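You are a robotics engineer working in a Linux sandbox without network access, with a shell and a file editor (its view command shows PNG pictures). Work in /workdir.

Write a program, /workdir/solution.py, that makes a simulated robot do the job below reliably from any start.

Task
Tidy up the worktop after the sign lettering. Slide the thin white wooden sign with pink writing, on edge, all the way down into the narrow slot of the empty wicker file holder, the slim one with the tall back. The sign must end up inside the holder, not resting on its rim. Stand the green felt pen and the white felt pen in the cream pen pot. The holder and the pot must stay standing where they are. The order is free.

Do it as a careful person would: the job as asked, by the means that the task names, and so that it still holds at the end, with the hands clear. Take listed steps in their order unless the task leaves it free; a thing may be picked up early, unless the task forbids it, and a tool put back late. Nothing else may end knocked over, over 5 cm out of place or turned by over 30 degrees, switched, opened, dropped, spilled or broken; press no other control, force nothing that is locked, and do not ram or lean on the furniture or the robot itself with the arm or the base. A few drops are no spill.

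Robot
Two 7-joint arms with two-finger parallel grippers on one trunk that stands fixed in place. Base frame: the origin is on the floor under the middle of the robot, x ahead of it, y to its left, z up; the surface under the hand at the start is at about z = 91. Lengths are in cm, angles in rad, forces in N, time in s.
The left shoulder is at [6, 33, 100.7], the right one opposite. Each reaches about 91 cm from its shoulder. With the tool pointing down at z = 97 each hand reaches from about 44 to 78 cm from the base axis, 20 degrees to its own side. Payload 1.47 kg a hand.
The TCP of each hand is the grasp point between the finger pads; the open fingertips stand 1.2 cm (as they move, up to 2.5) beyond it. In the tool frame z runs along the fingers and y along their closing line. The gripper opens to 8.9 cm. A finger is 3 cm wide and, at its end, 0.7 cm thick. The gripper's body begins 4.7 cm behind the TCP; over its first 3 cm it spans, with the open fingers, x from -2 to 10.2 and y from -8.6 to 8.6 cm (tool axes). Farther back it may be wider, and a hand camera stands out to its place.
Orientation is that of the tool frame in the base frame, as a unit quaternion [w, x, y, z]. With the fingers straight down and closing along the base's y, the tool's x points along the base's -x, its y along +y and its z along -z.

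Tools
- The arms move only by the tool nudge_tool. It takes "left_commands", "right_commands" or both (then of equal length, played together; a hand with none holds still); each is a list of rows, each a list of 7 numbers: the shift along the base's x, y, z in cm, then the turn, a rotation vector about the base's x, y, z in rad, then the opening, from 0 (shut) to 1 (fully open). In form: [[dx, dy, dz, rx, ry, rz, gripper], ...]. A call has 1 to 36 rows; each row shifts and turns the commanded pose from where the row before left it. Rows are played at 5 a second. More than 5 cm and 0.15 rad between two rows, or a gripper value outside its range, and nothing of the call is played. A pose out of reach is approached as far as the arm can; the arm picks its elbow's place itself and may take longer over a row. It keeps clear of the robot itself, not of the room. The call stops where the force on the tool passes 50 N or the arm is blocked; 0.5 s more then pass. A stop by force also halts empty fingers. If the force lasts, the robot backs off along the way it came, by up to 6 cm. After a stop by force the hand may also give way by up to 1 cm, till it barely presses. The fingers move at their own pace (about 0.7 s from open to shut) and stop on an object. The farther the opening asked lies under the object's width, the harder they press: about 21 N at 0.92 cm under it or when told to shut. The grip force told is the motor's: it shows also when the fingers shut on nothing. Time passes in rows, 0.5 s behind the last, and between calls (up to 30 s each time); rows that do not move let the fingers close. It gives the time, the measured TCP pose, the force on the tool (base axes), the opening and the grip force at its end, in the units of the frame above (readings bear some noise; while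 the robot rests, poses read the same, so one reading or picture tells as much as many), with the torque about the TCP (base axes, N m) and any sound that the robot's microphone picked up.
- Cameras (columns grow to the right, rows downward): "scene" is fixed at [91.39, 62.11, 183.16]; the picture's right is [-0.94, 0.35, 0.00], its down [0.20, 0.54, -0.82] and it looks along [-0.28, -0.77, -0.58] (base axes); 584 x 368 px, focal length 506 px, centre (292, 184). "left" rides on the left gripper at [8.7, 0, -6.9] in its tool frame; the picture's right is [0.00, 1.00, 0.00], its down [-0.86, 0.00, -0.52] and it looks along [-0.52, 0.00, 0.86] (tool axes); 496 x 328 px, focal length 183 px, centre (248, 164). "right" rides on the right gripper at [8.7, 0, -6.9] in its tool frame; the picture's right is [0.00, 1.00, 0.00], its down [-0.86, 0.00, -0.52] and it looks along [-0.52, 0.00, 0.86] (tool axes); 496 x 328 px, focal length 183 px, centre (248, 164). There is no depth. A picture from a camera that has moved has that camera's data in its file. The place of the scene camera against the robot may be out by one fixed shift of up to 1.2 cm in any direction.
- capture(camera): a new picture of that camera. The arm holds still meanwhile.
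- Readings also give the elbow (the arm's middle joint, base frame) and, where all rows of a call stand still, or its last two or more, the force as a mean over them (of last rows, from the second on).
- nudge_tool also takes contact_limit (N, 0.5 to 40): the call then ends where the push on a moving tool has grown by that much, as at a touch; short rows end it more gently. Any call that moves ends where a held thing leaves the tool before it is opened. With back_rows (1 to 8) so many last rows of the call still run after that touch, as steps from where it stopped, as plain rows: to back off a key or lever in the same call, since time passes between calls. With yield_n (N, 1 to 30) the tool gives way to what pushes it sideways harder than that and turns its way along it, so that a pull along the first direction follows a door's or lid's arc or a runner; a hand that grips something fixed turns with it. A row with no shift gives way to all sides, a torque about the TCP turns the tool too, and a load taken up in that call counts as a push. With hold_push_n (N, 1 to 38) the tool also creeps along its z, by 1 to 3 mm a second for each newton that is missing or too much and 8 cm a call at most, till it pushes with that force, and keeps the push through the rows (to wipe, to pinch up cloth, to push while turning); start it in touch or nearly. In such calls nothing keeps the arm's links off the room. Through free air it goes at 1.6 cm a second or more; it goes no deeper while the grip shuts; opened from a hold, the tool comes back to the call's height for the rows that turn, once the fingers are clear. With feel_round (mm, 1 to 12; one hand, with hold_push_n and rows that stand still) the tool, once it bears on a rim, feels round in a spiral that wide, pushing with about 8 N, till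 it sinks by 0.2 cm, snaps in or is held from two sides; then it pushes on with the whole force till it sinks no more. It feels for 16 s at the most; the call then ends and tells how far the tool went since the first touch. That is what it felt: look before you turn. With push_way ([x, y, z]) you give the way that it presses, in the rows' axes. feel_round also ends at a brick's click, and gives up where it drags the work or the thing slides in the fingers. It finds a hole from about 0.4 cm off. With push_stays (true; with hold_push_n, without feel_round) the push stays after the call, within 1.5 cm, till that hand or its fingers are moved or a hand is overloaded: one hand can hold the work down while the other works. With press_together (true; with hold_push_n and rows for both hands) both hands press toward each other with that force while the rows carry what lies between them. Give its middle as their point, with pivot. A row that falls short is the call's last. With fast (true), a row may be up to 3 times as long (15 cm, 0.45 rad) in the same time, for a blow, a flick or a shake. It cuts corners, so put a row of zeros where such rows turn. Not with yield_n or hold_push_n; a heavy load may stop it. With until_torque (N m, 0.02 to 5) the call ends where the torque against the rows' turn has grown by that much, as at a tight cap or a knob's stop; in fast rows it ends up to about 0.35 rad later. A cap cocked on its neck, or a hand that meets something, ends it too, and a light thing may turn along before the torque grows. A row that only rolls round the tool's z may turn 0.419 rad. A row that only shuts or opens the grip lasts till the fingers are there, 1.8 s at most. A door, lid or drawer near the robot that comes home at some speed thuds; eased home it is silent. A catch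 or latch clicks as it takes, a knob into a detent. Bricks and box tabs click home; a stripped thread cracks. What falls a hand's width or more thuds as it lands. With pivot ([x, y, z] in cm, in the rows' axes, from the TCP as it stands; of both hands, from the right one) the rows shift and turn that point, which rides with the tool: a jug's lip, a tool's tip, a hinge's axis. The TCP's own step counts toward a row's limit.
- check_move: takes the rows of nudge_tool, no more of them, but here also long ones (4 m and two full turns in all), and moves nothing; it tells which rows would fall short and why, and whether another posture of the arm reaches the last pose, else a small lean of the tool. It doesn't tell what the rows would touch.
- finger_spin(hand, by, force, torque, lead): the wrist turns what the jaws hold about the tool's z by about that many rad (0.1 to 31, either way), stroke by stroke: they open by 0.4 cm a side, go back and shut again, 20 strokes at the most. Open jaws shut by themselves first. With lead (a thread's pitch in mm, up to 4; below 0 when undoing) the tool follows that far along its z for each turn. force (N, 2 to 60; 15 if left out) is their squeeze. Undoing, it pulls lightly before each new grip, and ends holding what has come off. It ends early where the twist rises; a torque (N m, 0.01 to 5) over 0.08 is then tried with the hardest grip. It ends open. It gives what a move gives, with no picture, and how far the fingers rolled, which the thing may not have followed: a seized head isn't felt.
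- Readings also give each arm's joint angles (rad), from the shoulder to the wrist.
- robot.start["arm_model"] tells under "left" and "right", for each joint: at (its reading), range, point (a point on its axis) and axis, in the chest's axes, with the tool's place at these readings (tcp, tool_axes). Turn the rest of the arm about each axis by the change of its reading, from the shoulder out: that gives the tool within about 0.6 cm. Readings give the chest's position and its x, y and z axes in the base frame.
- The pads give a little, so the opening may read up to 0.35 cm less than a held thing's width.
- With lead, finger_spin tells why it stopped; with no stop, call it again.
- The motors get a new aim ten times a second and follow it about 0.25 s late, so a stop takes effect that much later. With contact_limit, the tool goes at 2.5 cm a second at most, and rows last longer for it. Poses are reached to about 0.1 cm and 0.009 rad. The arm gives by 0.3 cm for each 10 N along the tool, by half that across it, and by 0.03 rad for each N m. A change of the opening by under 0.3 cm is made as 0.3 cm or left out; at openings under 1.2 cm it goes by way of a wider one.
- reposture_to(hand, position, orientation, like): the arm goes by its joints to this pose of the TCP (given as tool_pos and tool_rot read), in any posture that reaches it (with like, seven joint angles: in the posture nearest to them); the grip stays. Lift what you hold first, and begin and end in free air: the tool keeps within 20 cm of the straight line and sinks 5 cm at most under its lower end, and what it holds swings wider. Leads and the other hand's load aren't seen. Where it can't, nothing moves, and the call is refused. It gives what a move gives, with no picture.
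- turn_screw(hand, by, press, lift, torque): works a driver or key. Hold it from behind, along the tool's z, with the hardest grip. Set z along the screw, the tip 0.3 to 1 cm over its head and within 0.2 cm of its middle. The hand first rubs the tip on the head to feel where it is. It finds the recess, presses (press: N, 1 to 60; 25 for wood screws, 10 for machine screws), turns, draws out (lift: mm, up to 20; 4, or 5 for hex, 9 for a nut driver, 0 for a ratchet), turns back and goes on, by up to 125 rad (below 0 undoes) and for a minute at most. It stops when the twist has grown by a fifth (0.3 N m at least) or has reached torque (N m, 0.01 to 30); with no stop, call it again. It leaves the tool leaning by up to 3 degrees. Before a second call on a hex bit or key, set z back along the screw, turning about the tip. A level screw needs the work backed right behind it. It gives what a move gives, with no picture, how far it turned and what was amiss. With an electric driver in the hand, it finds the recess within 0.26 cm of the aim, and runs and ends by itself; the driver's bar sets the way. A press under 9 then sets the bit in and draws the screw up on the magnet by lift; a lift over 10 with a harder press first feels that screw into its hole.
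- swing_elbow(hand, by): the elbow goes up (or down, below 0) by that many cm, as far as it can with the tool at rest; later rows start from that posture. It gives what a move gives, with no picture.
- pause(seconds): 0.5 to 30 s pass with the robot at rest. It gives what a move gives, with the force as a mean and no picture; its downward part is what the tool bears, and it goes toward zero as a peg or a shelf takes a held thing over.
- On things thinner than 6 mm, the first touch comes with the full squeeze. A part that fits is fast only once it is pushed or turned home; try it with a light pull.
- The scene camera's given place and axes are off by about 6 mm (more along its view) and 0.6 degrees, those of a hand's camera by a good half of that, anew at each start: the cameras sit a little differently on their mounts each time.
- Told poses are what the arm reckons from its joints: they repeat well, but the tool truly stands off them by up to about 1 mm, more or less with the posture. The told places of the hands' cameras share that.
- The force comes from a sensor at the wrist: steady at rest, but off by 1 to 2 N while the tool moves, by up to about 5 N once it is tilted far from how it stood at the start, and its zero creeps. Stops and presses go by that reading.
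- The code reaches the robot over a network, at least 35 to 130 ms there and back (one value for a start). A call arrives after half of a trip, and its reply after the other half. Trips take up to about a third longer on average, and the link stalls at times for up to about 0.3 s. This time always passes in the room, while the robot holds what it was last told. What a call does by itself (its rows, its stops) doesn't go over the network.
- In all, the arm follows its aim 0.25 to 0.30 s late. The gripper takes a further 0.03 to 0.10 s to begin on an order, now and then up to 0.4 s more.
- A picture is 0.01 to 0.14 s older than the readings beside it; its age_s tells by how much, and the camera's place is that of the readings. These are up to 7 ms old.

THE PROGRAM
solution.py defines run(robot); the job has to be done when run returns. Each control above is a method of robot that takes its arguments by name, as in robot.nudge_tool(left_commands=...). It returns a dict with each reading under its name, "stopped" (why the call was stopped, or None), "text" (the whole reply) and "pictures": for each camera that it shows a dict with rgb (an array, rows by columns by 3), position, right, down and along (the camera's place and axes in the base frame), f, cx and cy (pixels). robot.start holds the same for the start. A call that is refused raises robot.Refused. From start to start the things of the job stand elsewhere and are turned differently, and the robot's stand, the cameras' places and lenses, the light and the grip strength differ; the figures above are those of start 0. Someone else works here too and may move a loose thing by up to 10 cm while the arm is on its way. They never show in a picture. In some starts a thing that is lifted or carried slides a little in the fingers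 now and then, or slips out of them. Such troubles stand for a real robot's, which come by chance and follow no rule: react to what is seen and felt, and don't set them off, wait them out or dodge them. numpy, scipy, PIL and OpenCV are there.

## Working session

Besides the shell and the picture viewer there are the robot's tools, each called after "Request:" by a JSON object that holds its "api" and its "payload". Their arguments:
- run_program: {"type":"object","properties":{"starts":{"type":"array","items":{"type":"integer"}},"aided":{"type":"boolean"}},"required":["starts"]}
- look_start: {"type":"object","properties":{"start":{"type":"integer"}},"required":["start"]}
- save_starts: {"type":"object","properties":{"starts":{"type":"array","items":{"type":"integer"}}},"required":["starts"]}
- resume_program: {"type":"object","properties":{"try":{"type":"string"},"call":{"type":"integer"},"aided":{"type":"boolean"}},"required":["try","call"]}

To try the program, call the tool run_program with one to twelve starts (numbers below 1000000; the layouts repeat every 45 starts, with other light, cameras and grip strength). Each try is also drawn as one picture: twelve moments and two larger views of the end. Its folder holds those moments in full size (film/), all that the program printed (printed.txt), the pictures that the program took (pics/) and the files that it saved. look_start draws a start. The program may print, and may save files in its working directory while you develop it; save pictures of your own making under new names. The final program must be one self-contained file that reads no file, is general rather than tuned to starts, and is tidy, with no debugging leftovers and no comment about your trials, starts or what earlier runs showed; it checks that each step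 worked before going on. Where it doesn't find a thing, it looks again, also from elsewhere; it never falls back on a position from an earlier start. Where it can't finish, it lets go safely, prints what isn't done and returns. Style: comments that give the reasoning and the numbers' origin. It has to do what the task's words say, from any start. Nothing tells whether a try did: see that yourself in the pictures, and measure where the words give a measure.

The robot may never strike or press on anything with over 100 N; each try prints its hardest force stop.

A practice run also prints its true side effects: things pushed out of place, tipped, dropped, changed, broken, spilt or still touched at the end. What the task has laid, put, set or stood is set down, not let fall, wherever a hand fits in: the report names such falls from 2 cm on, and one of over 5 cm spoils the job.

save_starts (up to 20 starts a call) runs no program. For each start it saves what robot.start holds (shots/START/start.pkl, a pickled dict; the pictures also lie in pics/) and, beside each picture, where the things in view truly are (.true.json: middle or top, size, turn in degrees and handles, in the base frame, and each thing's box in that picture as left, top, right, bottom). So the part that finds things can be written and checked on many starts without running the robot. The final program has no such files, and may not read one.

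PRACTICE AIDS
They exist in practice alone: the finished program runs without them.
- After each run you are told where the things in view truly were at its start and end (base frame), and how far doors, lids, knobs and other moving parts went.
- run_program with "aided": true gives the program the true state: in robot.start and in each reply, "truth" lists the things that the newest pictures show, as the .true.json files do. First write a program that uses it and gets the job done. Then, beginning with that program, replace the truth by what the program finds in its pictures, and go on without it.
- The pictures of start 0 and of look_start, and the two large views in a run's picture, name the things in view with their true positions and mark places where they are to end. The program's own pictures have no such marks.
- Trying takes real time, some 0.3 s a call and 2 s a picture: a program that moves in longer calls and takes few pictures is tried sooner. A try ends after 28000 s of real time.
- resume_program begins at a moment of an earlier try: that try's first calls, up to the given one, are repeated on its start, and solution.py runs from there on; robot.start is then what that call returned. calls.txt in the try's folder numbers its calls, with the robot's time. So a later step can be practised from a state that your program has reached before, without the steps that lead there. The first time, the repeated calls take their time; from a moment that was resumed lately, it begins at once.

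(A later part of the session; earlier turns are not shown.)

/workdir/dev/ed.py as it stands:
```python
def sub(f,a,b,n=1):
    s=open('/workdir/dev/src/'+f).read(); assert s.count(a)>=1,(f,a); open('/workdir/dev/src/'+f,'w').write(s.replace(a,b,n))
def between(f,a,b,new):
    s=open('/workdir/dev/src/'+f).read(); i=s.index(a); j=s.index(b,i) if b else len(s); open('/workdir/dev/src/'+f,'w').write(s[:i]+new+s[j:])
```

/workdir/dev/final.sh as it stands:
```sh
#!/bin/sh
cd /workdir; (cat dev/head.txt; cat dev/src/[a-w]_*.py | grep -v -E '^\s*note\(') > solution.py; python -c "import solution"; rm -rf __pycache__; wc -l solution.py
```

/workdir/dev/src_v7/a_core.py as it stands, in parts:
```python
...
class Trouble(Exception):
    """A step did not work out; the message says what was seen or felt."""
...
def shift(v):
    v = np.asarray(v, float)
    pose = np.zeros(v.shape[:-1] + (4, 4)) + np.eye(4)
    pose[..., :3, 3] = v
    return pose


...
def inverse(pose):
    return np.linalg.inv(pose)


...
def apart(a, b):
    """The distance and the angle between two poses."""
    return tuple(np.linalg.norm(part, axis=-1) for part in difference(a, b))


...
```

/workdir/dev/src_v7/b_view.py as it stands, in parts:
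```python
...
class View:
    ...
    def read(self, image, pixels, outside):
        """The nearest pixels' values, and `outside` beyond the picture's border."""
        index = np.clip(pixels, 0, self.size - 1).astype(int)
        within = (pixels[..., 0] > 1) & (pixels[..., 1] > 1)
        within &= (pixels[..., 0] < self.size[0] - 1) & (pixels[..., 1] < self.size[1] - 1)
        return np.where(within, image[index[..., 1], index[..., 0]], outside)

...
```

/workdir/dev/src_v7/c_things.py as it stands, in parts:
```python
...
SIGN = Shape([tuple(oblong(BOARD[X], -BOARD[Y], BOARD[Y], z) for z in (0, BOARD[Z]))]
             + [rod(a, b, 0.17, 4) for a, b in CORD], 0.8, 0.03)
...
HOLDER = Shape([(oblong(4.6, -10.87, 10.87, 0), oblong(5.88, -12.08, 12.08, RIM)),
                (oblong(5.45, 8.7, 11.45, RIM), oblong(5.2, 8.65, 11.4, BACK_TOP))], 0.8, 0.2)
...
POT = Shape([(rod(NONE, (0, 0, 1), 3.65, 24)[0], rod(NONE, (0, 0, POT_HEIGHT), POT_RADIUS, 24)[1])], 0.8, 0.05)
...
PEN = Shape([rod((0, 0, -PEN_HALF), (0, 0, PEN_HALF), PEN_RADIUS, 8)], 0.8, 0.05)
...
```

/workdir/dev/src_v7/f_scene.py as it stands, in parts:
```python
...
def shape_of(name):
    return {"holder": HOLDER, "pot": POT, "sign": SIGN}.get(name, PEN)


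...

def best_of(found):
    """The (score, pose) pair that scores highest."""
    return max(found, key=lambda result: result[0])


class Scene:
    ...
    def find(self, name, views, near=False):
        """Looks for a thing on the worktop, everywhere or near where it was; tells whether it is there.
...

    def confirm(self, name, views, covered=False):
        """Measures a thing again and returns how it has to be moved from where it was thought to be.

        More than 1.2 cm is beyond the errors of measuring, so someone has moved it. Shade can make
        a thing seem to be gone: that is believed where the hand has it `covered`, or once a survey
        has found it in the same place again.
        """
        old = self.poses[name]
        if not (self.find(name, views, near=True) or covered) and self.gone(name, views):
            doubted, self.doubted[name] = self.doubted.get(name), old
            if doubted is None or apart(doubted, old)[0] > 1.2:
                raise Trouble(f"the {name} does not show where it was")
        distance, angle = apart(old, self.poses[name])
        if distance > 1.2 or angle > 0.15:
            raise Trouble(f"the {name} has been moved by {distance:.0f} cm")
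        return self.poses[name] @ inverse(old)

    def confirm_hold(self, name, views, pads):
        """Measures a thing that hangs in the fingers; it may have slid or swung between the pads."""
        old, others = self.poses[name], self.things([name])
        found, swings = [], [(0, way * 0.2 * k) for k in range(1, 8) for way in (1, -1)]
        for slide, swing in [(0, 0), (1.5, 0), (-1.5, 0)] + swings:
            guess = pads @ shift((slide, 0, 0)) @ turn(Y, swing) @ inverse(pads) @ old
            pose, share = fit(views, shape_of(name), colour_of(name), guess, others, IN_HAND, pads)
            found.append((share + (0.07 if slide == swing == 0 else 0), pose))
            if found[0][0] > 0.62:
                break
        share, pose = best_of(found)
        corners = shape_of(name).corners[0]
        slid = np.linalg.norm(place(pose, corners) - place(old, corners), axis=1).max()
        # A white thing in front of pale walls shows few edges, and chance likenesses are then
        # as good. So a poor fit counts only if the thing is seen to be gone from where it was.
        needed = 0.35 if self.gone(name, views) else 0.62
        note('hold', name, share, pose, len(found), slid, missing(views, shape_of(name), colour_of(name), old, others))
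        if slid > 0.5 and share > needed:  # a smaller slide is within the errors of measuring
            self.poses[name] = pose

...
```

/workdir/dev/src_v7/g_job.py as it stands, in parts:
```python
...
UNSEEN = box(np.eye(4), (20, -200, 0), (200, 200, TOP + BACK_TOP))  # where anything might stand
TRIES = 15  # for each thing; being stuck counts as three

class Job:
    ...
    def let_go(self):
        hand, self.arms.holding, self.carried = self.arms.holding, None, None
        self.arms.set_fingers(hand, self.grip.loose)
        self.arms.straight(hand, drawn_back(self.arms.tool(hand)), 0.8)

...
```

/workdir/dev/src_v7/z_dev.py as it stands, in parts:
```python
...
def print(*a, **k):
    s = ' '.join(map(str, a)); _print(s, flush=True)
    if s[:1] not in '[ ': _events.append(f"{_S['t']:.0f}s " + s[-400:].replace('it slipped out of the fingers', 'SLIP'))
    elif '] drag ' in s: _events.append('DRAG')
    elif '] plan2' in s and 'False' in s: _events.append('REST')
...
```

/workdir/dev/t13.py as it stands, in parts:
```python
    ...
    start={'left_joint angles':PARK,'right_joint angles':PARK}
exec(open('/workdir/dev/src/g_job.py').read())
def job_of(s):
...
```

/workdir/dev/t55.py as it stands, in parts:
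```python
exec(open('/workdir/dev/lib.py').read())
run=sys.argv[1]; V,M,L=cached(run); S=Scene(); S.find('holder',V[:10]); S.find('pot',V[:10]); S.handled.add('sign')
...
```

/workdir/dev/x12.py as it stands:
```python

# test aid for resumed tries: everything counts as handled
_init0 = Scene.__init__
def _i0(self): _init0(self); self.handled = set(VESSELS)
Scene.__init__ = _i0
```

View /workdir/dev/m.png

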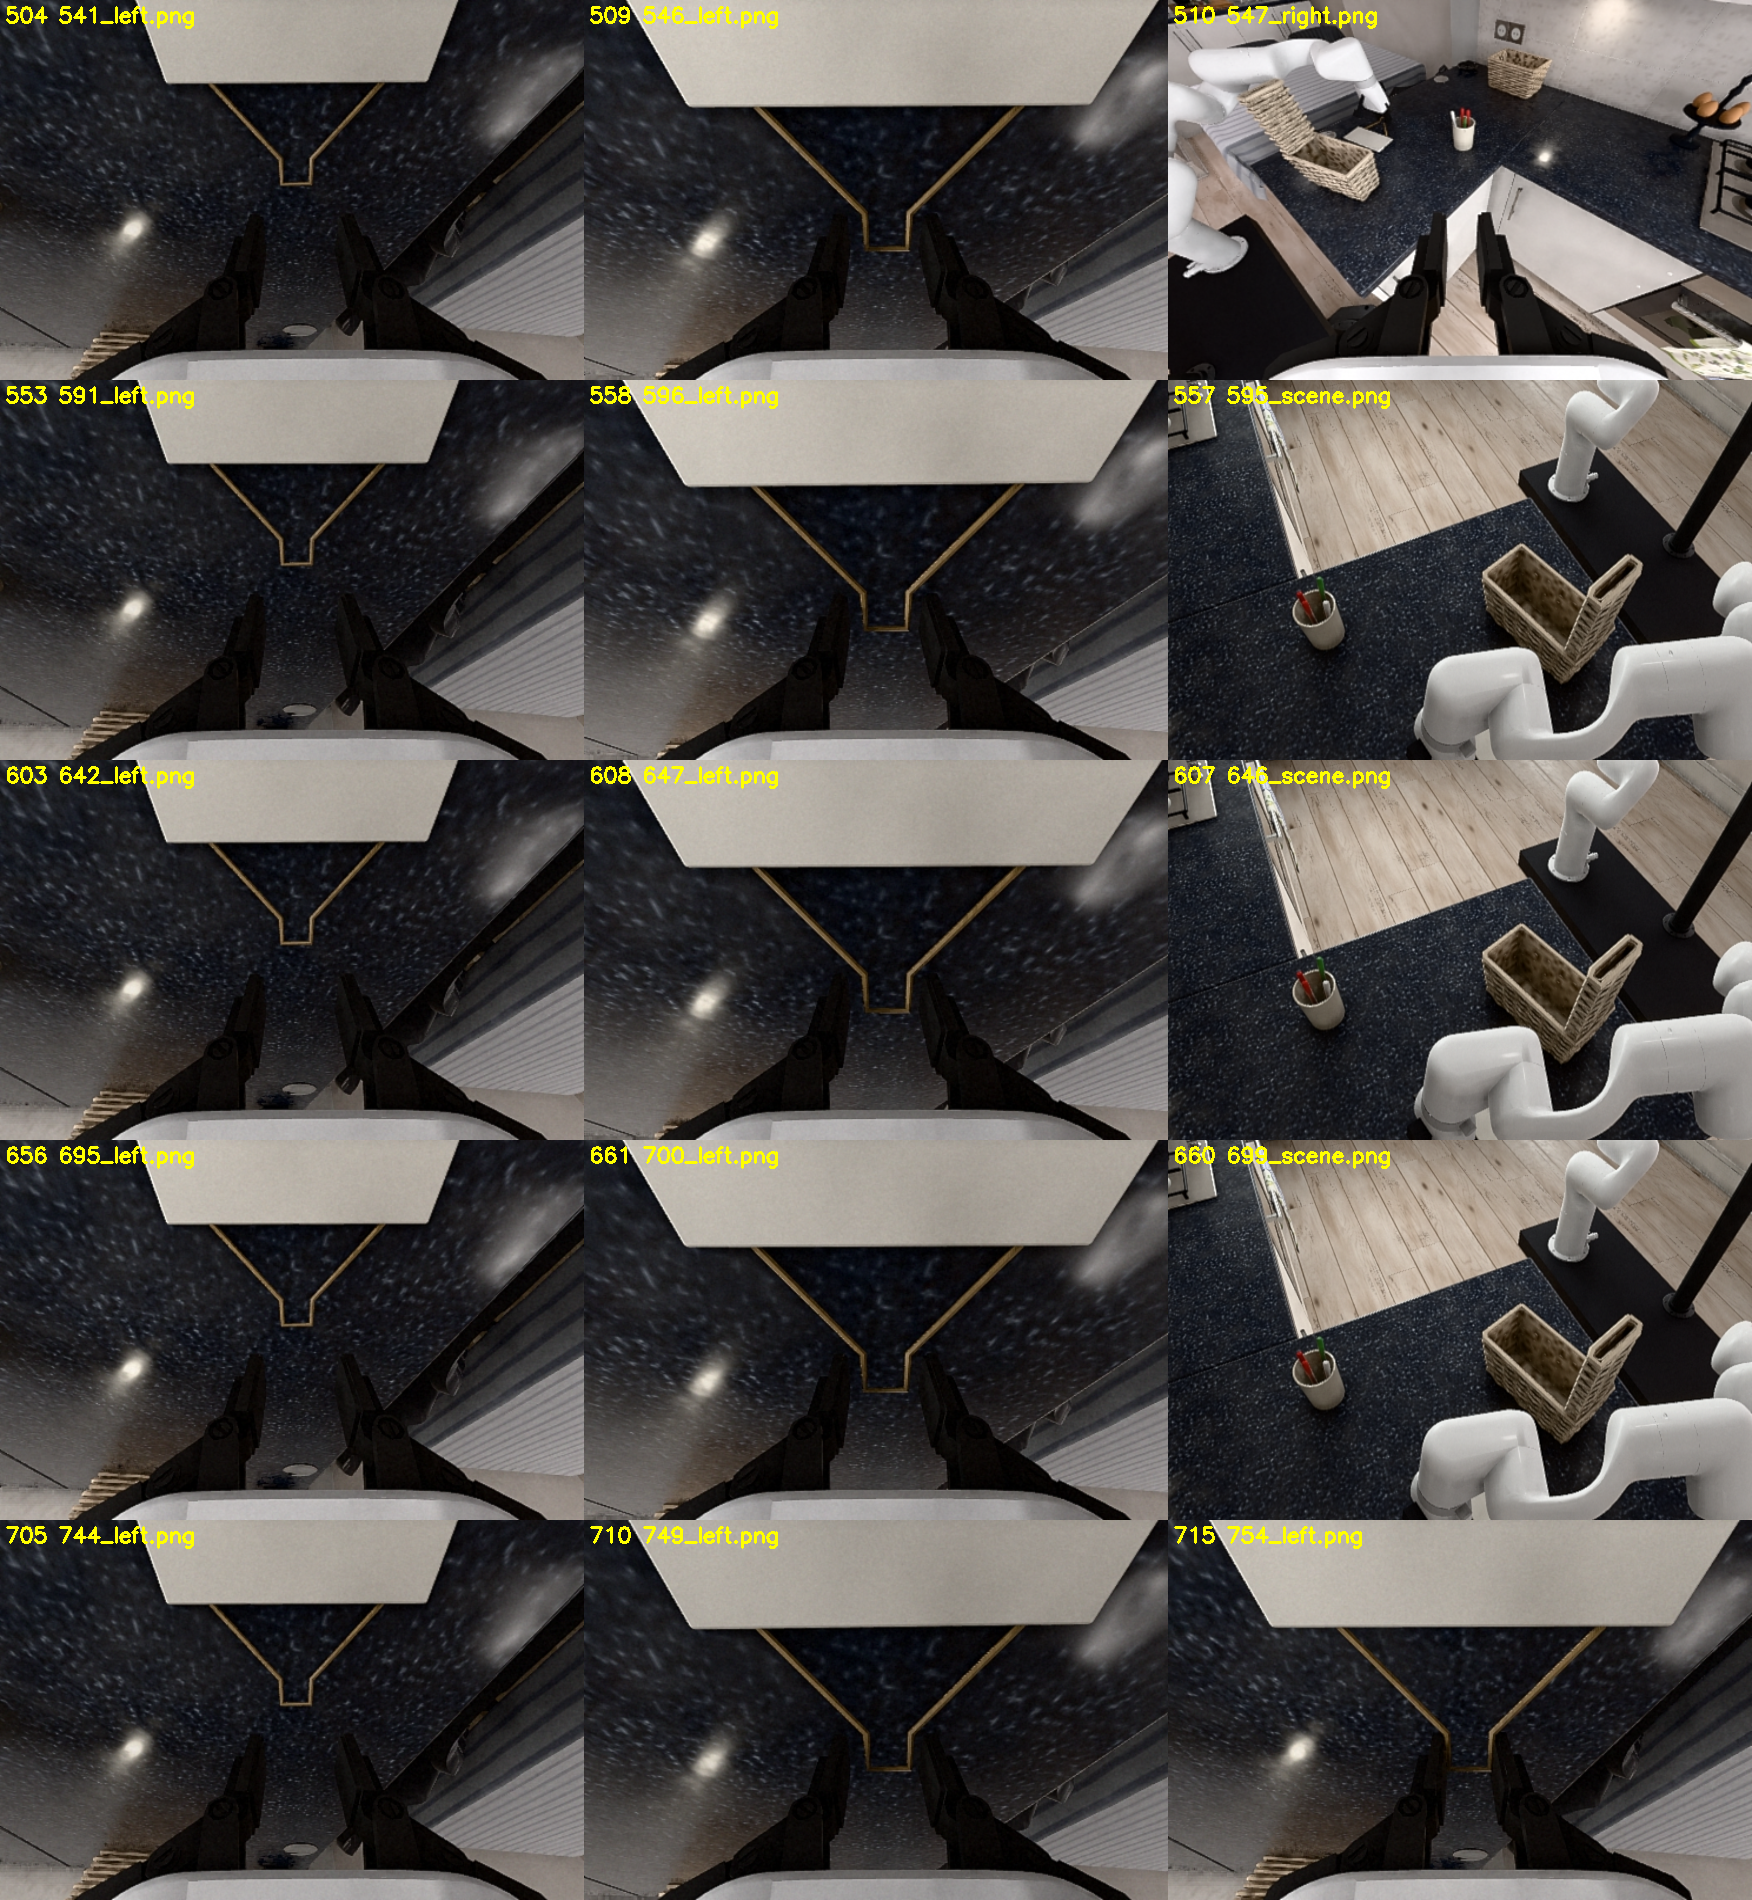

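```bash
cd /workdir; sh dev/mk.sh dev/x12.py; cat dev/src/c_things.py | sed -n 75,246p
```

```text
                (oblong(5.45, 8.7, 11.45, RIM), oblong(5.2, 8.65, 11.4, BACK_TOP))], 0.8, 0.2)
POT_RADIUS, POT_HEIGHT, POT_FLOOR = 4.1, 10.2, 0.4
POT = Shape([(rod(NONE, (0, 0, 1), 3.65, 24)[0], rod(NONE, (0, 0, POT_HEIGHT), POT_RADIUS, 24)[1])], 0.8, 0.05)
PEN_RADIUS, PEN_HALF = 0.55, 7.1  # a pen's origin is its middle, with z along it
PEN = Shape([rod((0, 0, -PEN_HALF), (0, 0, PEN_HALF), PEN_RADIUS, 8)], 0.8, 0.05)


def tint(view, colour):
    """How strongly each pixel shows a colour: 0 is not at all, 1 surely. "pale" is whatever outshines the worktop."""
    if colour not in view.tints:
        red, green, blue = cv2.split(view.rgb)
        if colour == "green":
            strength = ((green - np.maximum(red, blue)) / (green + 20) - 0.04) / 0.25
        elif colour == "red":
            strength = ((red - np.maximum(green, blue)) / (red + 20) - 0.25) / 0.3
        elif colour == "bluer":
            strength = np.log((blue + 10) / (red + 10)) / 0.18
        else:
            below = view.read(np.where(view.robot, 255, red), view.project(floor_grid(2.0)), 255)
            dark = np.median(below[below < 90]) if (below < 90).any() else 40.0
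            strength = (red - dark - 12) / (dark + 40)
        view.tints[colour] = strength.astype(np.float32)
    return view.tints[colour]


def hidden(view, things):
    """Pixels that the robot or any of the (shape, pose) pairs covers."""
    mask = view.robot.astype(np.uint8)
    for shape, pose in things:
        for corners in shape.corners:
            pixels = view.project(place(pose, corners))
            if np.abs(pixels).max() < 1e4:
                cv2.fillConvexPoly(mask, cv2.convexHull(np.round(16 * pixels - 8).astype(np.int32)), 1, shift=4)
    return mask > 0


def filled(views, colour, points, others):
    """How surely a thing of this colour fills each point: every picture that sees it has to agree."""
    total, count = 0.0, 0.0
    for view in views:
        image = np.where(hidden(view, others), -1, cv2.blur(tint(view, colour).clip(0, 1), (2, 2), anchor=(0, 0)))
        value = view.read(image, view.project(points) - 0.5, -1)
        total, count = total + np.where(value >= 0, np.log(np.abs(value) + 0.1), 0), count + (value >= 0)
    return np.exp((total + 0.5 * np.log(0.1)) / (count + 0.5)) - 0.1


def missing(views, shape, colour, pose, others):
    """The largest share of a thing that any picture shows to be without its colour."""
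    shares = []
    for view in views:
        points, outward, depth = shape.outline(pose, view.camera()[:3, 3])
        image = np.where(hidden(view, others), 1, cv2.dilate(tint(view, colour), np.ones((3, 3))))
        shares.append((view.read(image, view.project(points - outward * depth.clip(max=0.5)[:, None]), 1) < 0.3).mean())
    return max(shares)


def guesses(views, shape, colour, stance, others, near):
    """Likely poses of a thing that rests in a known stance on the worktop, turned any way.

    Level cuts through the thing must be filled, and a band round them empty.
    """
    step, heights, stance = 0.5, stance.heights, stance.pose
    grid = floor_grid(step)
    allowed = np.linalg.norm(grid[..., :2] - near[:2, 3], axis=-1) < 12 if near is not None else True
    cuts = [filled(views, colour, grid + (0, 0, z), others).astype(np.float32) for z in heights]
    extent = np.ceil(np.linalg.norm(place(stance, np.concatenate(shape.corners))[:, :2], axis=1).max()) + 3
    x, y = np.meshgrid(*[np.arange(-extent, extent + step / 2, step)] * 2, indexing="ij")
    yaws = np.radians(np.arange(0, 360, 6) if extent > 8 else [0])
    scores = np.zeros((len(yaws),) + grid.shape[:2], np.float32)
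    for score, yaw in zip(scores, yaws):
        for cut, z in zip(cuts, heights):
            gap = shape.gap(place(inverse(turn(Z, yaw) @ stance), np.stack([x, y, np.full_like(x, z)], -1)))
            inner, band = (gap < 0.15) & (gap > -2), (gap > 0.8) & (gap < 2.5)
            score += cv2.filter2D(cut, -1, inner / max(inner.sum(), 1) - band / band.sum())
    scores, poses = np.where(allowed, scores, -np.inf), []
    for _ in range(4):
        k, i, j = np.unravel_index(scores.argmax(), scores.shape)
        poses.append(shift(grid[i, j]) @ turn(Z, yaws[k]) @ stance)
        similar = np.cos(yaws - yaws[k]) > 0.9
        scores[similar, max(i - 6, 0):i + 7, max(j - 6, 0):j + 7] = -np.inf
    return poses


def streaks(views, colour, lines, beside, vessel, others, in_sight):
    """How well each row of points in a vessel stands out in a colour from the strips `beside` cm to either side.

    Near 1 means that it does so wherever it is `in_sight` of an eye and not hidden by
    the other things; plain ground gives 0 or less.
    """
    total, count = 0.0, 0.0
    for view in views:
        image, eye = tint(view, colour), view.camera()[:3, 3]
        if colour == "white":  # has to be bluer than the cream or the wicker, where that is not overexposed
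            walls = tint(view, "bluer")[hidden(view, [vessel]) & ~view.robot & (image > 0.8) & (view.rgb.max(2) < 245)]
            if len(walls) < 20:
                continue
            image = np.minimum(image, (tint(view, "bluer") - np.median(walls)) / 0.35)
        sideways = unit(np.cross(lines[:, -1:] - lines[:, :1], eye - lines))
        pixels = view.project(np.array([lines + side * sideways for side in (-beside, 0, beside)]))
        seen = in_sight(eye) & ~view.read(hidden(view, others), pixels, True).any(0)
        left, middle, right = view.read(image.clip(0, 1), pixels, 0)
        total = total + ((middle - (left + right) / 2) * seen).sum(1)
        count = count + seen.sum(1)
    return (total + np.zeros(len(lines))) / (count + lines.shape[1])


def edges(view, shape, colour, pose, others, reach):
    """Searches across the outline, `reach` cm either way, for where the colour ends.

    Returns the visible outline points, their outward ways, the size of a pixel
    there, how far out the edge lies, and how clear it is.
    """
    eye = view.camera()[:3, 3]
    points, outward, depth = shape.outline(pose, eye)
    pixel = np.linalg.norm(points - eye, axis=1) / view.focal
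    beside = points + outward * np.maximum(2.5 * pixel, 0.4)[:, None]
    free = ~view.read(hidden(view, [(shape, pose)]), view.project(beside), True)
    free &= ~view.read(view.robot, view.project(points), True)
    for other, at in others:
        free &= ~(other.blocks(at, eye, points) | other.blocks(at, eye, beside))
    backed = view.read(hidden(view, others), view.project(np.array([points, beside])), True).any(0)
    if colour == "pale":
        free &= ~backed
    points, outward, depth, pixel, backed = (part[free] for part in (points, outward, depth, pixel, backed))
    step = np.maximum(pixel / 2, reach / 12)
    offsets = step[:, None] * np.arange(-17, 18)
    across = np.moveaxis(view.project(points[:, None] + offsets[..., None] * outward[:, None])[..., ::-1] - 0.5, -1, 0)
    profile = map_coordinates(tint(view, colour), across, order=1, mode="nearest")
    if colour == "white":  # in front of another pale thing, only its yellower hue tells the edge
        hue = map_coordinates(tint(view, "bluer"), across, order=1, mode="nearest")
        own = np.where(profile > 0.8, hue, -9).max(1, keepdims=True)
        profile[backed] = np.minimum(profile, hue - own + 1.4)[backed]
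    weights = np.array([0.2, 0.25, 0.3, 0.25, 0, -0.25, -0.3, -0.25, -0.2])
    drop, raw_drop = np.lib.stride_tricks.sliding_window_view(np.array([profile.clip(0, 1), profile]), 9, 2) @ weights
    offsets = offsets[:, 4:-4]
    nearness = 1 - 0.4 * (offsets / np.maximum(reach, 3 * step)[:, None]) ** 2
    best = (drop * np.maximum(nearness, 0))[:, 1:-1].argmax(1) + 1
    rows = np.arange(len(best))
    clear = drop[rows, best]
    # Clipping picks the right edge, but shifts bright ones outward; the unclipped fall tells where it is.
    near = np.abs(offsets - offsets[rows, best, None]) <= 1.2 * pixel[:, None]
    best = np.where(near, raw_drop, -np.inf)[:, 1:-1].argmax(1) + 1
    found = offsets[rows, best] + step * summit(*(raw_drop[rows, best + k] for k in (-1, 0, 1)))
    # A thing thinner than the blur of three pixels looks that wide.
    found -= np.maximum(1.5 * pixel - depth, 0) * 0.8
    return points, outward, pixel, found, clear


def fit(views, shape, colour, pose, others, freedom, pivot=None):
    """Moves a pose until the shape's outline lies on the pictures' edges.

    `freedom` gives the likely size of its shifts along and turns about the axes of
    `pivot`, by default the base axes at the thing's origin. Returns the pose, and the share
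    of the visible outline that has an edge under it.
    """
    pivot = shift(pose[:3, 3]) if pivot is None else pivot
    start, amounts = inverse(pivot) @ pose, np.zeros(6)
    for reach in (1.5, 1.0, 0.6, 0.4):
        points, outward, pixel, found, clear = map(np.concatenate, zip(
            *[edges(view, shape, colour, pose, others, reach) for view in views]))
        outward = outward @ pivot[:3, :3]
        levers = place(inverse(pivot), points) - (amounts * freedom)[:3]
        effect = np.hstack([outward, np.cross(levers, outward)]) * freedom
        wanted = found + effect @ amounts
        noise = np.hypot(np.hypot(0.35 * pixel, shape.roughness), reach / 5)
        for _ in range(6):
            miss = wanted - effect @ amounts
            weight = np.clip(2.5 * clear - 0.25, 0, 1) / (noise ** 2 + miss ** 2 / 3) / 4
            amounts = np.linalg.solve(effect.T * weight @ effect + np.eye(6), effect.T * weight @ wanted)
        pose = pivot @ twist(amounts * freedom) @ start
    agree = (clear > 0.2) & (np.abs(wanted - effect @ amounts) < pixel + 2 * shape.roughness)
    return pose, agree.sum() / (len(agree) + 10)
```

Request:
{"api": "resume_program", "payload": {"try": "041_start2034", "call": 498, "aided": true}}

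```text
start 2034: the program ran to its end; ended at 1836 s after 757 calls; force stops 0; side effects: none; picture: runs/042_start2034/film.png
truly, at the start (base frame, cm): felt pen middle [50.5, -16.0, 91.5], turned 0.0 degrees; band pot top [87.1, -4.5, 91.4], turned 56.0 degrees; felt pen middle [47.0, -12.1, 91.5], turned 0.0 degrees; wooden plaque middle [66.1, 18.3, 98.7], turned 124.0 degrees; leaflet basket middle [46.9, 13.6, 105.8], turned 16.0 degrees
truly, at the end (base frame, cm): felt pen middle [85.3, -6.3, 98.4], turned 85.0 degrees; band pot top [87.1, -4.5, 91.4], turned 56.0 degrees; felt pen middle [85.3, -2.6, 98.5], turned 116.0 degrees; wooden plaque middle [69.2, 27.3, 93.0], turned 102.0 degrees
                                                                                                                                                                                                                                                                                                                                                                                                                                                                                                                                                                                                                                                                                                                                                                                                                                                                                                                                                                                                                                                                                                                                                                                                                                                                                                                                                                                                                                                                                                                                                                                                                                                                                                                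           776s The sign: the sign has been moved by 8 cm.|848s The sign: the sign has been moved by 8 cm.|924s The sign: the sign has been moved by 8 cm.|1000s The sign: the sign has been moved by 8 cm.|1073s The sign: the sign has been moved by 9 cm.|1146s The sign: the sign has been moved by 9 cm.|1219s The sign: the sign has been moved by 8 cm.|1295s The sign: the sign has been moved by 8 cm.|1374s The sign: SLIP.|1453s The sign: the sign has been moved by 8 cm.|1528s The sign: the sign has been moved by 8 cm.|1601s The sign: the sign has been moved by 8 cm.|1676s The sign: the sign has been moved by 8 cm.|1752s The sign: the sign has been moved by 8 cm.|1829s The sign: the sign has been moved by 8 cm.|1836s Not done: the sign was not seen to be in the holder. 
END r2.5t12 r2.6t11 r1.6t0 r1.6t0 sign[25.4  6.8  2. ] t90 cpu 284 pics 198
```

```bash
cd /workdir; grep -E "find sign|TROUBLE|shut|plan|hold|stopped" runs/042_start2034/printed.txt | cut -c1-230 | sed -n '1,14p;34,48p'
```

```text
[36|743] find holder 0.88 <[46.77 13.45 91.  ] x[0.96 0.28 0.  ] z[0. 0. 1.]> [0.88 0.49 0.41]
[36|743] find sign 0.92 <[61.11 25.86 91.3 ] x[-0.22  0.98  0.  ] z[0.98 0.22 0.  ]> [0.27 0.92 0.92]  ERR [-0.02  0.23 -0.03] true yaw 102.0 tilt 90
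[36|743] plan 7.92 left 2.70 [ 0.   -0.98  0.17] [-0.34  0.84  0.89  0.92 -0.71  1.45 -2.59] [-0.31 -0.58  1.22  2.25 -1.28  1.32 -1.11]
[44|759] find sign 0.95 <[60.9  25.57 91.3 ] x[-0.21  0.98  0.  ] z[0.98 0.21 0.  ]> [0.95 0.87 0.79]  ERR [-0.21 -0.13 -0.03] true yaw 102.0 tilt 90
[49|768] find sign 0.76 <[69.14 27.43 91.3 ] x[ 0.22 -0.98  0.  ] z[-0.98 -0.22  0.  ]> [0.76 0.76 0.76]  ERR [-6.94 -1.52 -0.03] true yaw 102.0 tilt 90
[51|776] TROUBLE sign  TRUE ['[68.6, 27.3, 93.0] y102.0 t90']
[85|817] find holder 0.94 <[46.75 13.44 91.  ] x[0.96 0.28 0.  ] z[0. 0. 1.]> [0.94 0.87 0.86]
[85|817] find sign 0.95 <[61.1  25.84 91.3 ] x[-0.22  0.98  0.  ] z[0.98 0.22 0.  ]> [0.65 0.95 0.95]  ERR [-0.02  0.21 -0.03] true yaw 102.0 tilt 90
[85|817] plan 7.92 left 2.70 [ 0.   -0.98  0.17] [-0.34  0.84  0.89  0.92 -0.71  1.45 -2.59] [-0.31 -0.58  1.22  2.25 -1.28  1.32 -1.11]
[93|833] find sign 0.94 <[60.87 25.56 91.3 ] x[-0.21  0.98  0.  ] z[0.98 0.21 0.  ]> [0.94 0.87 0.76]  ERR [-0.24 -0.13 -0.03] true yaw 102.0 tilt 90
[98|841] find sign 0.80 <[69.11 27.43 91.3 ] x[ 0.21 -0.98  0.  ] z[-0.98 -0.21  0.  ]> [0.76 0.8  0.78]  ERR [-6.97 -1.51 -0.03] true yaw 102.0 tilt 90
[100|848] TROUBLE sign  TRUE ['[68.6, 27.3, 93.0] y102.0 t90']
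[135|891] find holder 0.94 <[46.76 13.44 91.  ] x[0.96 0.28 0.  ] z[0. 0. 1.]> [0.94 0.87 0.85]
[135|891] find sign 0.93 <[61.1  25.85 91.3 ] x[-0.22  0.98  0.  ] z[0.98 0.22 0.  ]> [0.65 0.93 0.93]  ERR [-0.03  0.22 -0.03] true yaw 102.0 tilt 90
[293|1130] find sign 0.88 <[60.84 25.54 91.3 ] x[-0.21  0.98  0.  ] z[0.98 0.21 0.  ]> [0.88 0.81 0.8 ]  ERR [-0.27 -0.15 -0.03] true yaw 102.0 tilt 90
[298|1138] find sign 0.80 <[69.13 27.46 91.3 ] x[ 0.22 -0.98  0.  ] z[-0.98 -0.22  0.  ]> [0.62 0.8  0.8 ]  ERR [-6.95 -1.5  -0.03] true yaw 102.0 tilt 90
[300|1146] TROUBLE sign  TRUE ['[68.6, 27.3, 93.0] y102.0 t90']
[335|1189] find holder 0.95 <[46.76 13.47 91.  ] x[0.96 0.28 0.  ] z[0. 0. 1.]> [0.95 0.88 0.86]
[335|1189] find sign 0.93 <[61.11 25.88 91.3 ] x[-0.22  0.98  0.  ] z[0.98 0.22 0.  ]> [0.65 0.93 0.93]  ERR [-0.01  0.23 -0.03] true yaw 102.0 tilt 90
[335|1189] plan 7.93 left 2.70 [ 0.   -0.98  0.17] [-0.34  0.84  0.9   0.92 -0.72  1.46 -2.59] [-0.31 -0.58  1.22  2.25 -1.29  1.32 -1.11]
[343|1204] find sign 0.93 <[60.87 25.55 91.3 ] x[-0.21  0.98  0.  ] z[0.98 0.21 0.  ]> [0.93 0.86 0.84]  ERR [-0.24 -0.14 -0.03] true yaw 102.0 tilt 90
[348|1212] find sign 0.79 <[69.12 27.45 91.3 ] x[ 0.22 -0.98  0.  ] z[-0.98 -0.22  0.  ]> [0.75 0.79 0.79]  ERR [-6.96 -1.51 -0.03] true yaw 102.0 tilt 90
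[350|1219] TROUBLE sign  TRUE ['[68.6, 27.3, 93.0] y102.0 t90']
[386|1264] find holder 0.95 <[46.76 13.46 91.  ] x[0.96 0.28 0.  ] z[0. 0. 1.]> [0.95 0.88 0.46]
[386|1264] find sign 0.93 <[61.11 25.86 91.3 ] x[-0.22  0.98  0.  ] z[0.98 0.22 0.  ]> [0.65 0.93 0.93]  ERR [-0.01  0.23 -0.03] true yaw 102.0 tilt 90
[386|1264] plan 7.92 left 2.70 [ 0.   -0.98  0.17] [-0.34  0.84  0.89  0.92 -0.71  1.45 -2.59] [-0.31 -0.58  1.22  2.25 -1.28  1.32 -1.11]
[394|1279] find sign 0.89 <[60.85 25.55 91.3 ] x[-0.21  0.98  0.  ] z[0.98 0.21 0.  ]> [0.89 0.82 0.8 ]  ERR [-0.27 -0.13 -0.03] true yaw 102.0 tilt 90
[399|1287] find sign 0.80 <[69.12 27.47 91.3 ] x[ 0.22 -0.98  0.  ] z[-0.98 -0.22  0.  ]> [0.76 0.8  0.8 ]  ERR [-6.96 -1.49 -0.03] true yaw 102.0 tilt 90
[401|1295] TROUBLE sign  TRUE ['[68.6, 27.3, 93.0] y102.0 t90']
```

```bash
cd /workdir; grep -E "shut|hold " runs/042_start2034/printed.txt | cut -c1-200; python - <<'E'
exec(open('/workdir/dev/ed.py').read())
f='f_scene.py'
between(f,'    def confirm(self, name, views, covered=False):','    def confirm_hold(','''    def confirm(self, name, views, covered=False):
        """Measures a thing again and returns how it has to be moved from where it was thought to be.

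        More than 1.2 cm is beyond the errors of measuring, so someone may have moved it. But a close look
        can deceive: shade hides a thing, as does a hand that has it `covered`, and without its hanger
        the board looks the same either way round. So a place that a survey has borne out is not doubted twice.
        """
        old = self.poses[name]
        gone = not (self.find(name, views, near=True) or covered) and self.gone(name, views)
        if gone or not alike(old, self.poses[name]):
            doubted, self.doubted[name] = self.doubted.get(name), old
            if doubted is None or not alike(doubted, old):
                raise Trouble(f"the {name} does not show where it was")
            self.poses[name] = old
        return self.poses[name] @ inverse(old)

''')
sub(f,'''def best_of(found):''','''def alike(pose, other):
    """Whether two poses agree within the errors of measuring."""
    distance, angle = apart(pose, other)
    return distance < 1.2 and angle < 0.15


def best_of(found):''')
sub(f,'''        More than 1.2 cm is beyond the errors of measuring, so someone may have moved it. But a close look
        can deceive: shade hides a thing, as does a hand that has it `covered`, and without its hanger
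        the board looks the same either way round. So a place that a survey has borne out is not doubted twice.
''','''        If it does not show there, someone may have moved it. But a close look can deceive: shade hides
        a thing, as does a hand that has it `covered`, and without its hanger the board looks
        the same either way round. So a place that a survey has borne out is not doubted twice.
''')
sub('g_job.py','''        hand, self.arms.holding, self.carried = self.arms.holding, None, None
''','''        hand, self.arms.holding, self.carried = self.arms.holding, None, None
        self.scene.doubted.clear()
''')
E
grep -n "alike" dev/src/*.py; grep -n "def apart" -A6 dev/src/a_core.py
```

```text
[451|1373] shut sign 2.75 [0.1, -1.0, -0.4]  TRUE ['[68.6, 27.2, 93.0] y102.0 t90']
dev/src/b_view.py:62:    the pattern look alike and lie at most 2.6 cm apart.
dev/src/d_plan.py:112:    alike = [pose, pose @ turn(X, np.pi)] if shape is PEN else [pose]
dev/src/d_plan.py:113:    return [Place(low, raised(low, LIFT), 0) for low in alike]
dev/src/f_scene.py:57:def alike(pose, other):
dev/src/f_scene.py:221:        if gone or not alike(old, self.poses[name]):
dev/src/f_scene.py:223:            if doubted is None or not alike(doubted, old):
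74:def apart(a, b):
75-    """The distance and the angle between two poses."""
76-    return tuple(np.linalg.norm(part, axis=-1) for part in difference(a, b))
77-
78-
79-def raised(pose, height):
80-    return shift((0, 0, height)) @ pose
```

```bash
cd /workdir; python - <<'E'
exec(open('/workdir/dev/ed.py').read())
sub('d_plan.py',"    alike = [pose,","    lows = [pose,")
sub('d_plan.py',"for low in alike]","for low in lows]")
E
sh dev/mk.sh dev/x12.py
```

```text
(no output)
```

Request:
{"api": "resume_program", "payload": {"try": "041_start2034", "call": 498, "aided": true}}

```text
start 2034: the program ran to its end; ended at 1191 s after 331 calls; force stops 0; side effects: none; picture: runs/043_start2034/film.png
truly, at the start (base frame, cm): felt pen middle [50.5, -16.0, 91.5], turned 0.0 degrees; band pot top [87.1, -4.5, 91.4], turned 56.0 degrees; felt pen middle [47.0, -12.1, 91.5], turned 0.0 degrees; wooden plaque middle [66.1, 18.3, 98.7], turned 124.0 degrees; leaflet basket middle [46.9, 13.6, 105.8], turned 16.0 degrees
truly, at the end (base frame, cm): felt pen middle [85.3, -6.3, 98.4], turned 85.0 degrees; band pot top [87.1, -4.5, 91.4], turned 56.0 degrees; felt pen middle [85.3, -2.6, 98.5], turned 116.0 degrees; wooden plaque middle [45.5, 12.2, 99.3], turned 120.0 degrees
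                                                                                                                                                                                                                                                                                                                                                                                                                                                                                                                                                                                                                                                                                                                                                                                                                                                                                                                                                                                                                                                                                                                                                                                                                                                                                                                                                                                                                                                                                                                                                                                                                                                                                                                                                                                                                                                                                                                                                                                                                                                                                                                                                                                                                                                                                                                                                                                               778s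 The sign: the sign does not show where it was.|858s The sign: SLIP.|REST|969s The sign: SLIP.|1046s The sign: the sign does not show where it was. 
END sign[-1.7 -0.7  8.3] t0 cpu 140 pics 93
```

```bash
cd /workdir; grep -E "find sign|TROUBLE|shut|plan|hold |stopped|down" runs/043_start2034/printed.txt | cut -c1-250; grep -c . runs/043_start2034/calls.txt
```

```text
[35|741] find sign 0.93 <[61.12 25.88 91.3 ] x[-0.22  0.98  0.  ] z[0.98 0.22 0.  ]> [0.27 0.93 0.93]  ERR [-0.    0.24 -0.03] true yaw 102.0 tilt 90
[35|741] plan 7.93 left 2.70 [ 0.   -0.98  0.17] [-0.34  0.84  0.9   0.92 -0.71  1.46 -2.59] [-0.31 -0.58  1.22  2.25 -1.29  1.32 -1.11]
[43|761] find sign 0.90 <[60.85 25.56 91.3 ] x[-0.21  0.98  0.  ] z[0.98 0.21 0.  ]> [0.9  0.82 0.81]  ERR [-0.26 -0.13 -0.03] true yaw 102.0 tilt 90
[48|770] find sign 0.76 <[69.08 27.46 91.3 ] x[ 0.22 -0.98  0.  ] z[-0.98 -0.22  0.  ]> [0.73 0.76 0.76]  ERR [-7.   -1.5  -0.03] true yaw 102.0 tilt 90
[50|778] TROUBLE sign  TRUE ['[68.6, 27.3, 93.0] y102.0 t90']
[85|820] find sign 0.94 <[61.11 25.86 91.3 ] x[-0.22  0.98  0.  ] z[0.98 0.22 0.  ]> [0.65 0.94 0.94]  ERR [-0.01  0.21 -0.03] true yaw 102.0 tilt 90
[85|820] plan 7.92 left 2.70 [ 0.   -0.98  0.17] [-0.34  0.84  0.9   0.92 -0.71  1.46 -2.59] [-0.31 -0.58  1.22  2.25 -1.29  1.32 -1.11]
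[93|836] find sign 0.93 <[60.84 25.56 91.3 ] x[-0.21  0.98  0.  ] z[0.98 0.21 0.  ]> [0.93 0.86 0.81]  ERR [-0.27 -0.12 -0.03] true yaw 102.0 tilt 90
[98|844] find sign 0.83 <[60.88 25.57 91.3 ] x[-0.21  0.98  0.  ] z[0.98 0.21 0.  ]> [0.83 0.8  0.8 ]  ERR [-0.23 -0.1  -0.03] true yaw 102.0 tilt 90
[99|851] shut sign 2.75 [0.0, -0.2, -0.4]  TRUE ['[68.6, 27.2, 93.0] y102.0 t90']
[103|853] hold sign 0.94 <[60.94 25.42 96.1 ] x[-0.22  0.98  0.  ] z[0.98 0.22 0.02]> 1 0.24 0.08  ERR [-0.33 -0.21  0.26] true yaw 102.0 tilt 88
[103|853] plan2 5.80 True [-0.31 -0.58  1.22  2.25 -1.29  1.32 -1.11] [46.94 12.94 91.6 ]
   stopped: stopped (left hand): the held thing left the tool; the commanded pose is now the measured one
[107|858] TROUBLE sign  TRUE ['[76.0, 22.7, 93.0] y107.0 t90']
[111|860] find sign 0.86 <[68.31 20.41 91.3 ] x[-0.28  0.96  0.  ] z[0.96 0.28 0.  ]> [0.35 0.86 0.49]  ERR [-0.33 -0.16 -0.03] true yaw 107.0 tilt 90
[144|903] find sign 1.00 <[68.73 20.7  91.3 ] x[-0.29  0.96  0.  ] z[0.96 0.29 0.  ]> [1.   0.94 0.93]  ERR [ 0.07  0.19 -0.03] true yaw 107.0 tilt 90
[144|903] plan 6.71 left 2.70 [ 0.   -0.82  0.57] [-0.53  1.37  1.84  1.29 -1.98  1.57 -2.13] [ 0.91  0.7  -0.44  1.15  0.87  1.06  1.93]
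[155|930] find sign 0.80 <[68.43 20.56 91.3 ] x[-0.27  0.96  0.  ] z[0.96 0.27 0.  ]> [0.8  0.74 0.66]  ERR [-0.19 -0.09 -0.03] true yaw 107.0 tilt 90
[160|939] find sign 0.67 <[68.57 20.61 91.3 ] x[-0.27  0.96  0.  ] z[0.96 0.27 0.  ]> [0.67 0.6  0.6 ]  ERR [-0.05 -0.04 -0.03] true yaw 107.0 tilt 90
[161|946] shut sign 2.75 [0.2, -0.5, -0.5]  TRUE ['[76.0, 22.6, 93.0] y106.0 t90']
[165|948] hold sign 0.74 <[68.41 20.76 96.21] x[-0.25  0.97 -0.01] z[ 0.97  0.25 -0.  ]> 1 0.30 0.10  ERR [-0.07 -0.01 -0.03] true yaw 105.0 tilt 90
[165|948] plan2 3.94 False [ 0.91  0.7  -0.44  1.15  0.87  1.06  1.93] [58.68 -3.76 91.3 ]
   stopped: stopped (left hand): the held thing left the tool; the commanded pose is now the measured one
[174|969] TROUBLE sign  TRUE ['[69.8, 27.0, 93.0] y114.0 t90']
[178|971] find sign 0.72 <[62.73 24.06 91.3 ] x[-0.4   0.92  0.  ] z[0.92 0.4  0.  ]> [0.22 0.72 0.7 ]  ERR [-0.06  0.14 -0.03] true yaw 114.0 tilt 90
[210|1014] find sign 0.99 <[62.87 24.08 91.3 ] x[-0.42  0.91  0.  ] z[0.91 0.42 0.  ]> [0.99 0.92 0.92]  ERR [ 0.04  0.26 -0.03] true yaw 114.0 tilt 90
[210|1014] plan 8.09 left 2.70 [ 0.   -0.98  0.17] [-0.17  0.83  0.57  0.8  -0.51  1.46 -2.49] [-0.31 -0.58  1.22  2.25 -1.29  1.32 -1.11]
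[217|1029] find sign 0.94 <[62.61 23.74 91.3 ] x[-0.41  0.91  0.  ] z[0.91 0.41 0.  ]> [0.94 0.87 0.78]  ERR [-0.2  -0.13 -0.03] true yaw 114.0 tilt 90
[222|1038] find sign 0.80 <[70.3  27.34 91.3 ] x[ 0.42 -0.91  0.  ] z[-0.91 -0.42  0.  ]> [0.75 0.8  0.8 ]  ERR [-6.46 -2.86 -0.03] true yaw 114.0 tilt 90
[224|1046] TROUBLE sign  TRUE ['[69.8, 27.0, 93.0] y114.0 t90']
[259|1089] find sign 0.95 <[62.88 24.09 91.3 ] x[-0.41  0.91  0.  ] z[0.91 0.41 0.  ]> [0.65 0.95 0.95]  ERR [ 0.05  0.25 -0.03] true yaw 114.0 tilt 90
[259|1089] plan 8.09 left 2.70 [ 0.   -0.98  0.17] [-0.18  0.83  0.57  0.8  -0.52  1.46 -2.49] [-0.31 -0.58  1.22  2.25 -1.28  1.32 -1.11]
[266|1105] find sign 0.94 <[62.59 23.73 91.3 ] x[-0.41  0.91  0.  ] z[0.91 0.41 0.  ]> [0.94 0.87 0.81]  ERR [-0.22 -0.14 -0.03] true yaw 114.0 tilt 90
[271|1115] find sign 0.78 <[70.31 27.32 91.3 ] x[ 0.42 -0.91  0.  ] z[-0.91 -0.42  0.  ]> [0.78 0.78 0.78]  ERR [-6.45 -2.88 -0.03] true yaw 114.0 tilt 90
[272|1122] shut sign 2.75 [0.0, -0.8, -0.6]  TRUE ['[69.9, 26.9, 93.0] y114.0 t90']
[276|1124] hold sign 0.92 <[62.47 23.67 96.53] x[-0.41  0.91  0.01] z[0.91 0.41 0.  ]> 1 0.41 0.12  ERR [-0.33 -0.22  0.24] true yaw 114.0 tilt 90
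[276|1124] plan2 5.90 True [-0.31 -0.58  1.22  2.25 -1.28  1.32 -1.11] [46.94 12.94 91.6 ]
[294|1144] hold sign 0.73 <[ 48.04  12.99 105.31] x[-0.58  0.82  0.  ] z[-0.08 -0.06  0.99]> 1 1.25 0.01  ERR [-0.06 -0.07 -0.05] true yaw 125.0 tilt 5
   stopped: stopped in row 10 (left hand): the force on the tool changed by as much as was asked; the commanded pose now l
[297|1155] down sign True <[46.97 13.07 91.56] x[-0.5   0.87  0.  ] z[-0.01 -0.    1.  ]> [-0.11  0.05 -0.07] [0.0, 0.1, -0.5]  ERR [-0.13 -0.09 -0.1 ] true yaw 119.0 tilt 1
829
```

```bash
cd /workdir; python - <<'E'
exec(open('/workdir/dev/ed.py').read())
f='f_scene.py'
between(f,'    def confirm(self, name, views, covered=False):','    def confirm_hold(','''    def confirm(self, name, views, covered=False):
        """Measures a thing again and returns how it has to be moved from where it was thought to be.

        If it does not show there, someone may have moved it. But shade can hide a thing from a close look,
        as can a hand that has it `covered`. So a place that a survey has borne out is not doubted twice.
        """
        old, middle = self.poses[name], shift(shape_of(name).corners[0].mean(0))
        gone = not (self.find(name, views, near=True) or covered) and self.gone(name, views)
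        if covered and apart(old @ middle, self.poses[name] @ middle)[0] < 1.2:
            self.poses[name] = old  # with its hanger between the fingers, the board looks the same either way round
        if gone or not alike(old, self.poses[name]):
            doubted, self.doubted[name] = self.doubted.get(name), old
            if doubted is None or not alike(doubted, old):
                raise Trouble(f"the {name} does not show where it was")
            self.poses[name] = old
        return self.poses[name] @ inverse(old)

''')
sub('g_job.py','TRIES = 15 ','TRIES = 20 ')
exec(open('/workdir/dev/lib.py').read())
print(SIGN.corners[0].mean(0),PEN.corners[0].mean(0),POT.corners[0].mean(0),HOLDER.corners[0].mean(0))
E
sh dev/mk.sh dev/x12.py
```

```text
[0.   0.   4.25] [-0. -0.  0.] [-0.   0.   5.1] [0.  0.  6.5]
```

Request:
{"api": "resume_program", "payload": {"try": "041_start2034", "call": 498, "aided": true}}

```text
start 2034: the program ran to its end; ended at 846 s after 110 calls; force stops 0; side effects: none; picture: runs/044_start2034/film.png
truly, at the start (base frame, cm): felt pen middle [50.5, -16.0, 91.5], turned 0.0 degrees; band pot top [87.1, -4.5, 91.4], turned 56.0 degrees; felt pen middle [47.0, -12.1, 91.5], turned 0.0 degrees; wooden plaque middle [66.1, 18.3, 98.7], turned 124.0 degrees; leaflet basket middle [46.9, 13.6, 105.8], turned 16.0 degrees
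truly, at the end (base frame, cm): felt pen middle [85.3, -6.3, 98.4], turned 85.0 degrees; band pot top [87.1, -4.5, 91.4], turned 56.0 degrees; felt pen middle [85.3, -2.6, 98.5], turned 116.0 degrees; wooden plaque middle [45.7, 12.1, 99.3], turned 120.0 degrees
                                                                                                                                                                                                                                                                                                                                                                                                                                                                                                                                                                                                                                                                                                                                                                                                                                                                                                                                                                                                                                                                                                                                                                                                                                                                                                                                                                                                                                                                                                                                                                                                                                                                                                                                                                                                                                                                                                                                                                                                                                                                                                                                                                                                                     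                                                                                                                                                                                                                                                                                                                                   
END sign[-1.5 -0.9  8.3] t0 cpu 26 pics 29
```

```bash
cd /workdir; sh dev/final.sh; rm -rf dev/src_v8; cp -r dev/src dev/src_v8; awk 'length>120' solution.py | head; md5sum solution.py
```

```text
1724 solution.py
392d6e1ec9c1c7c1362f1e4cd30dd55a  solution.py
```

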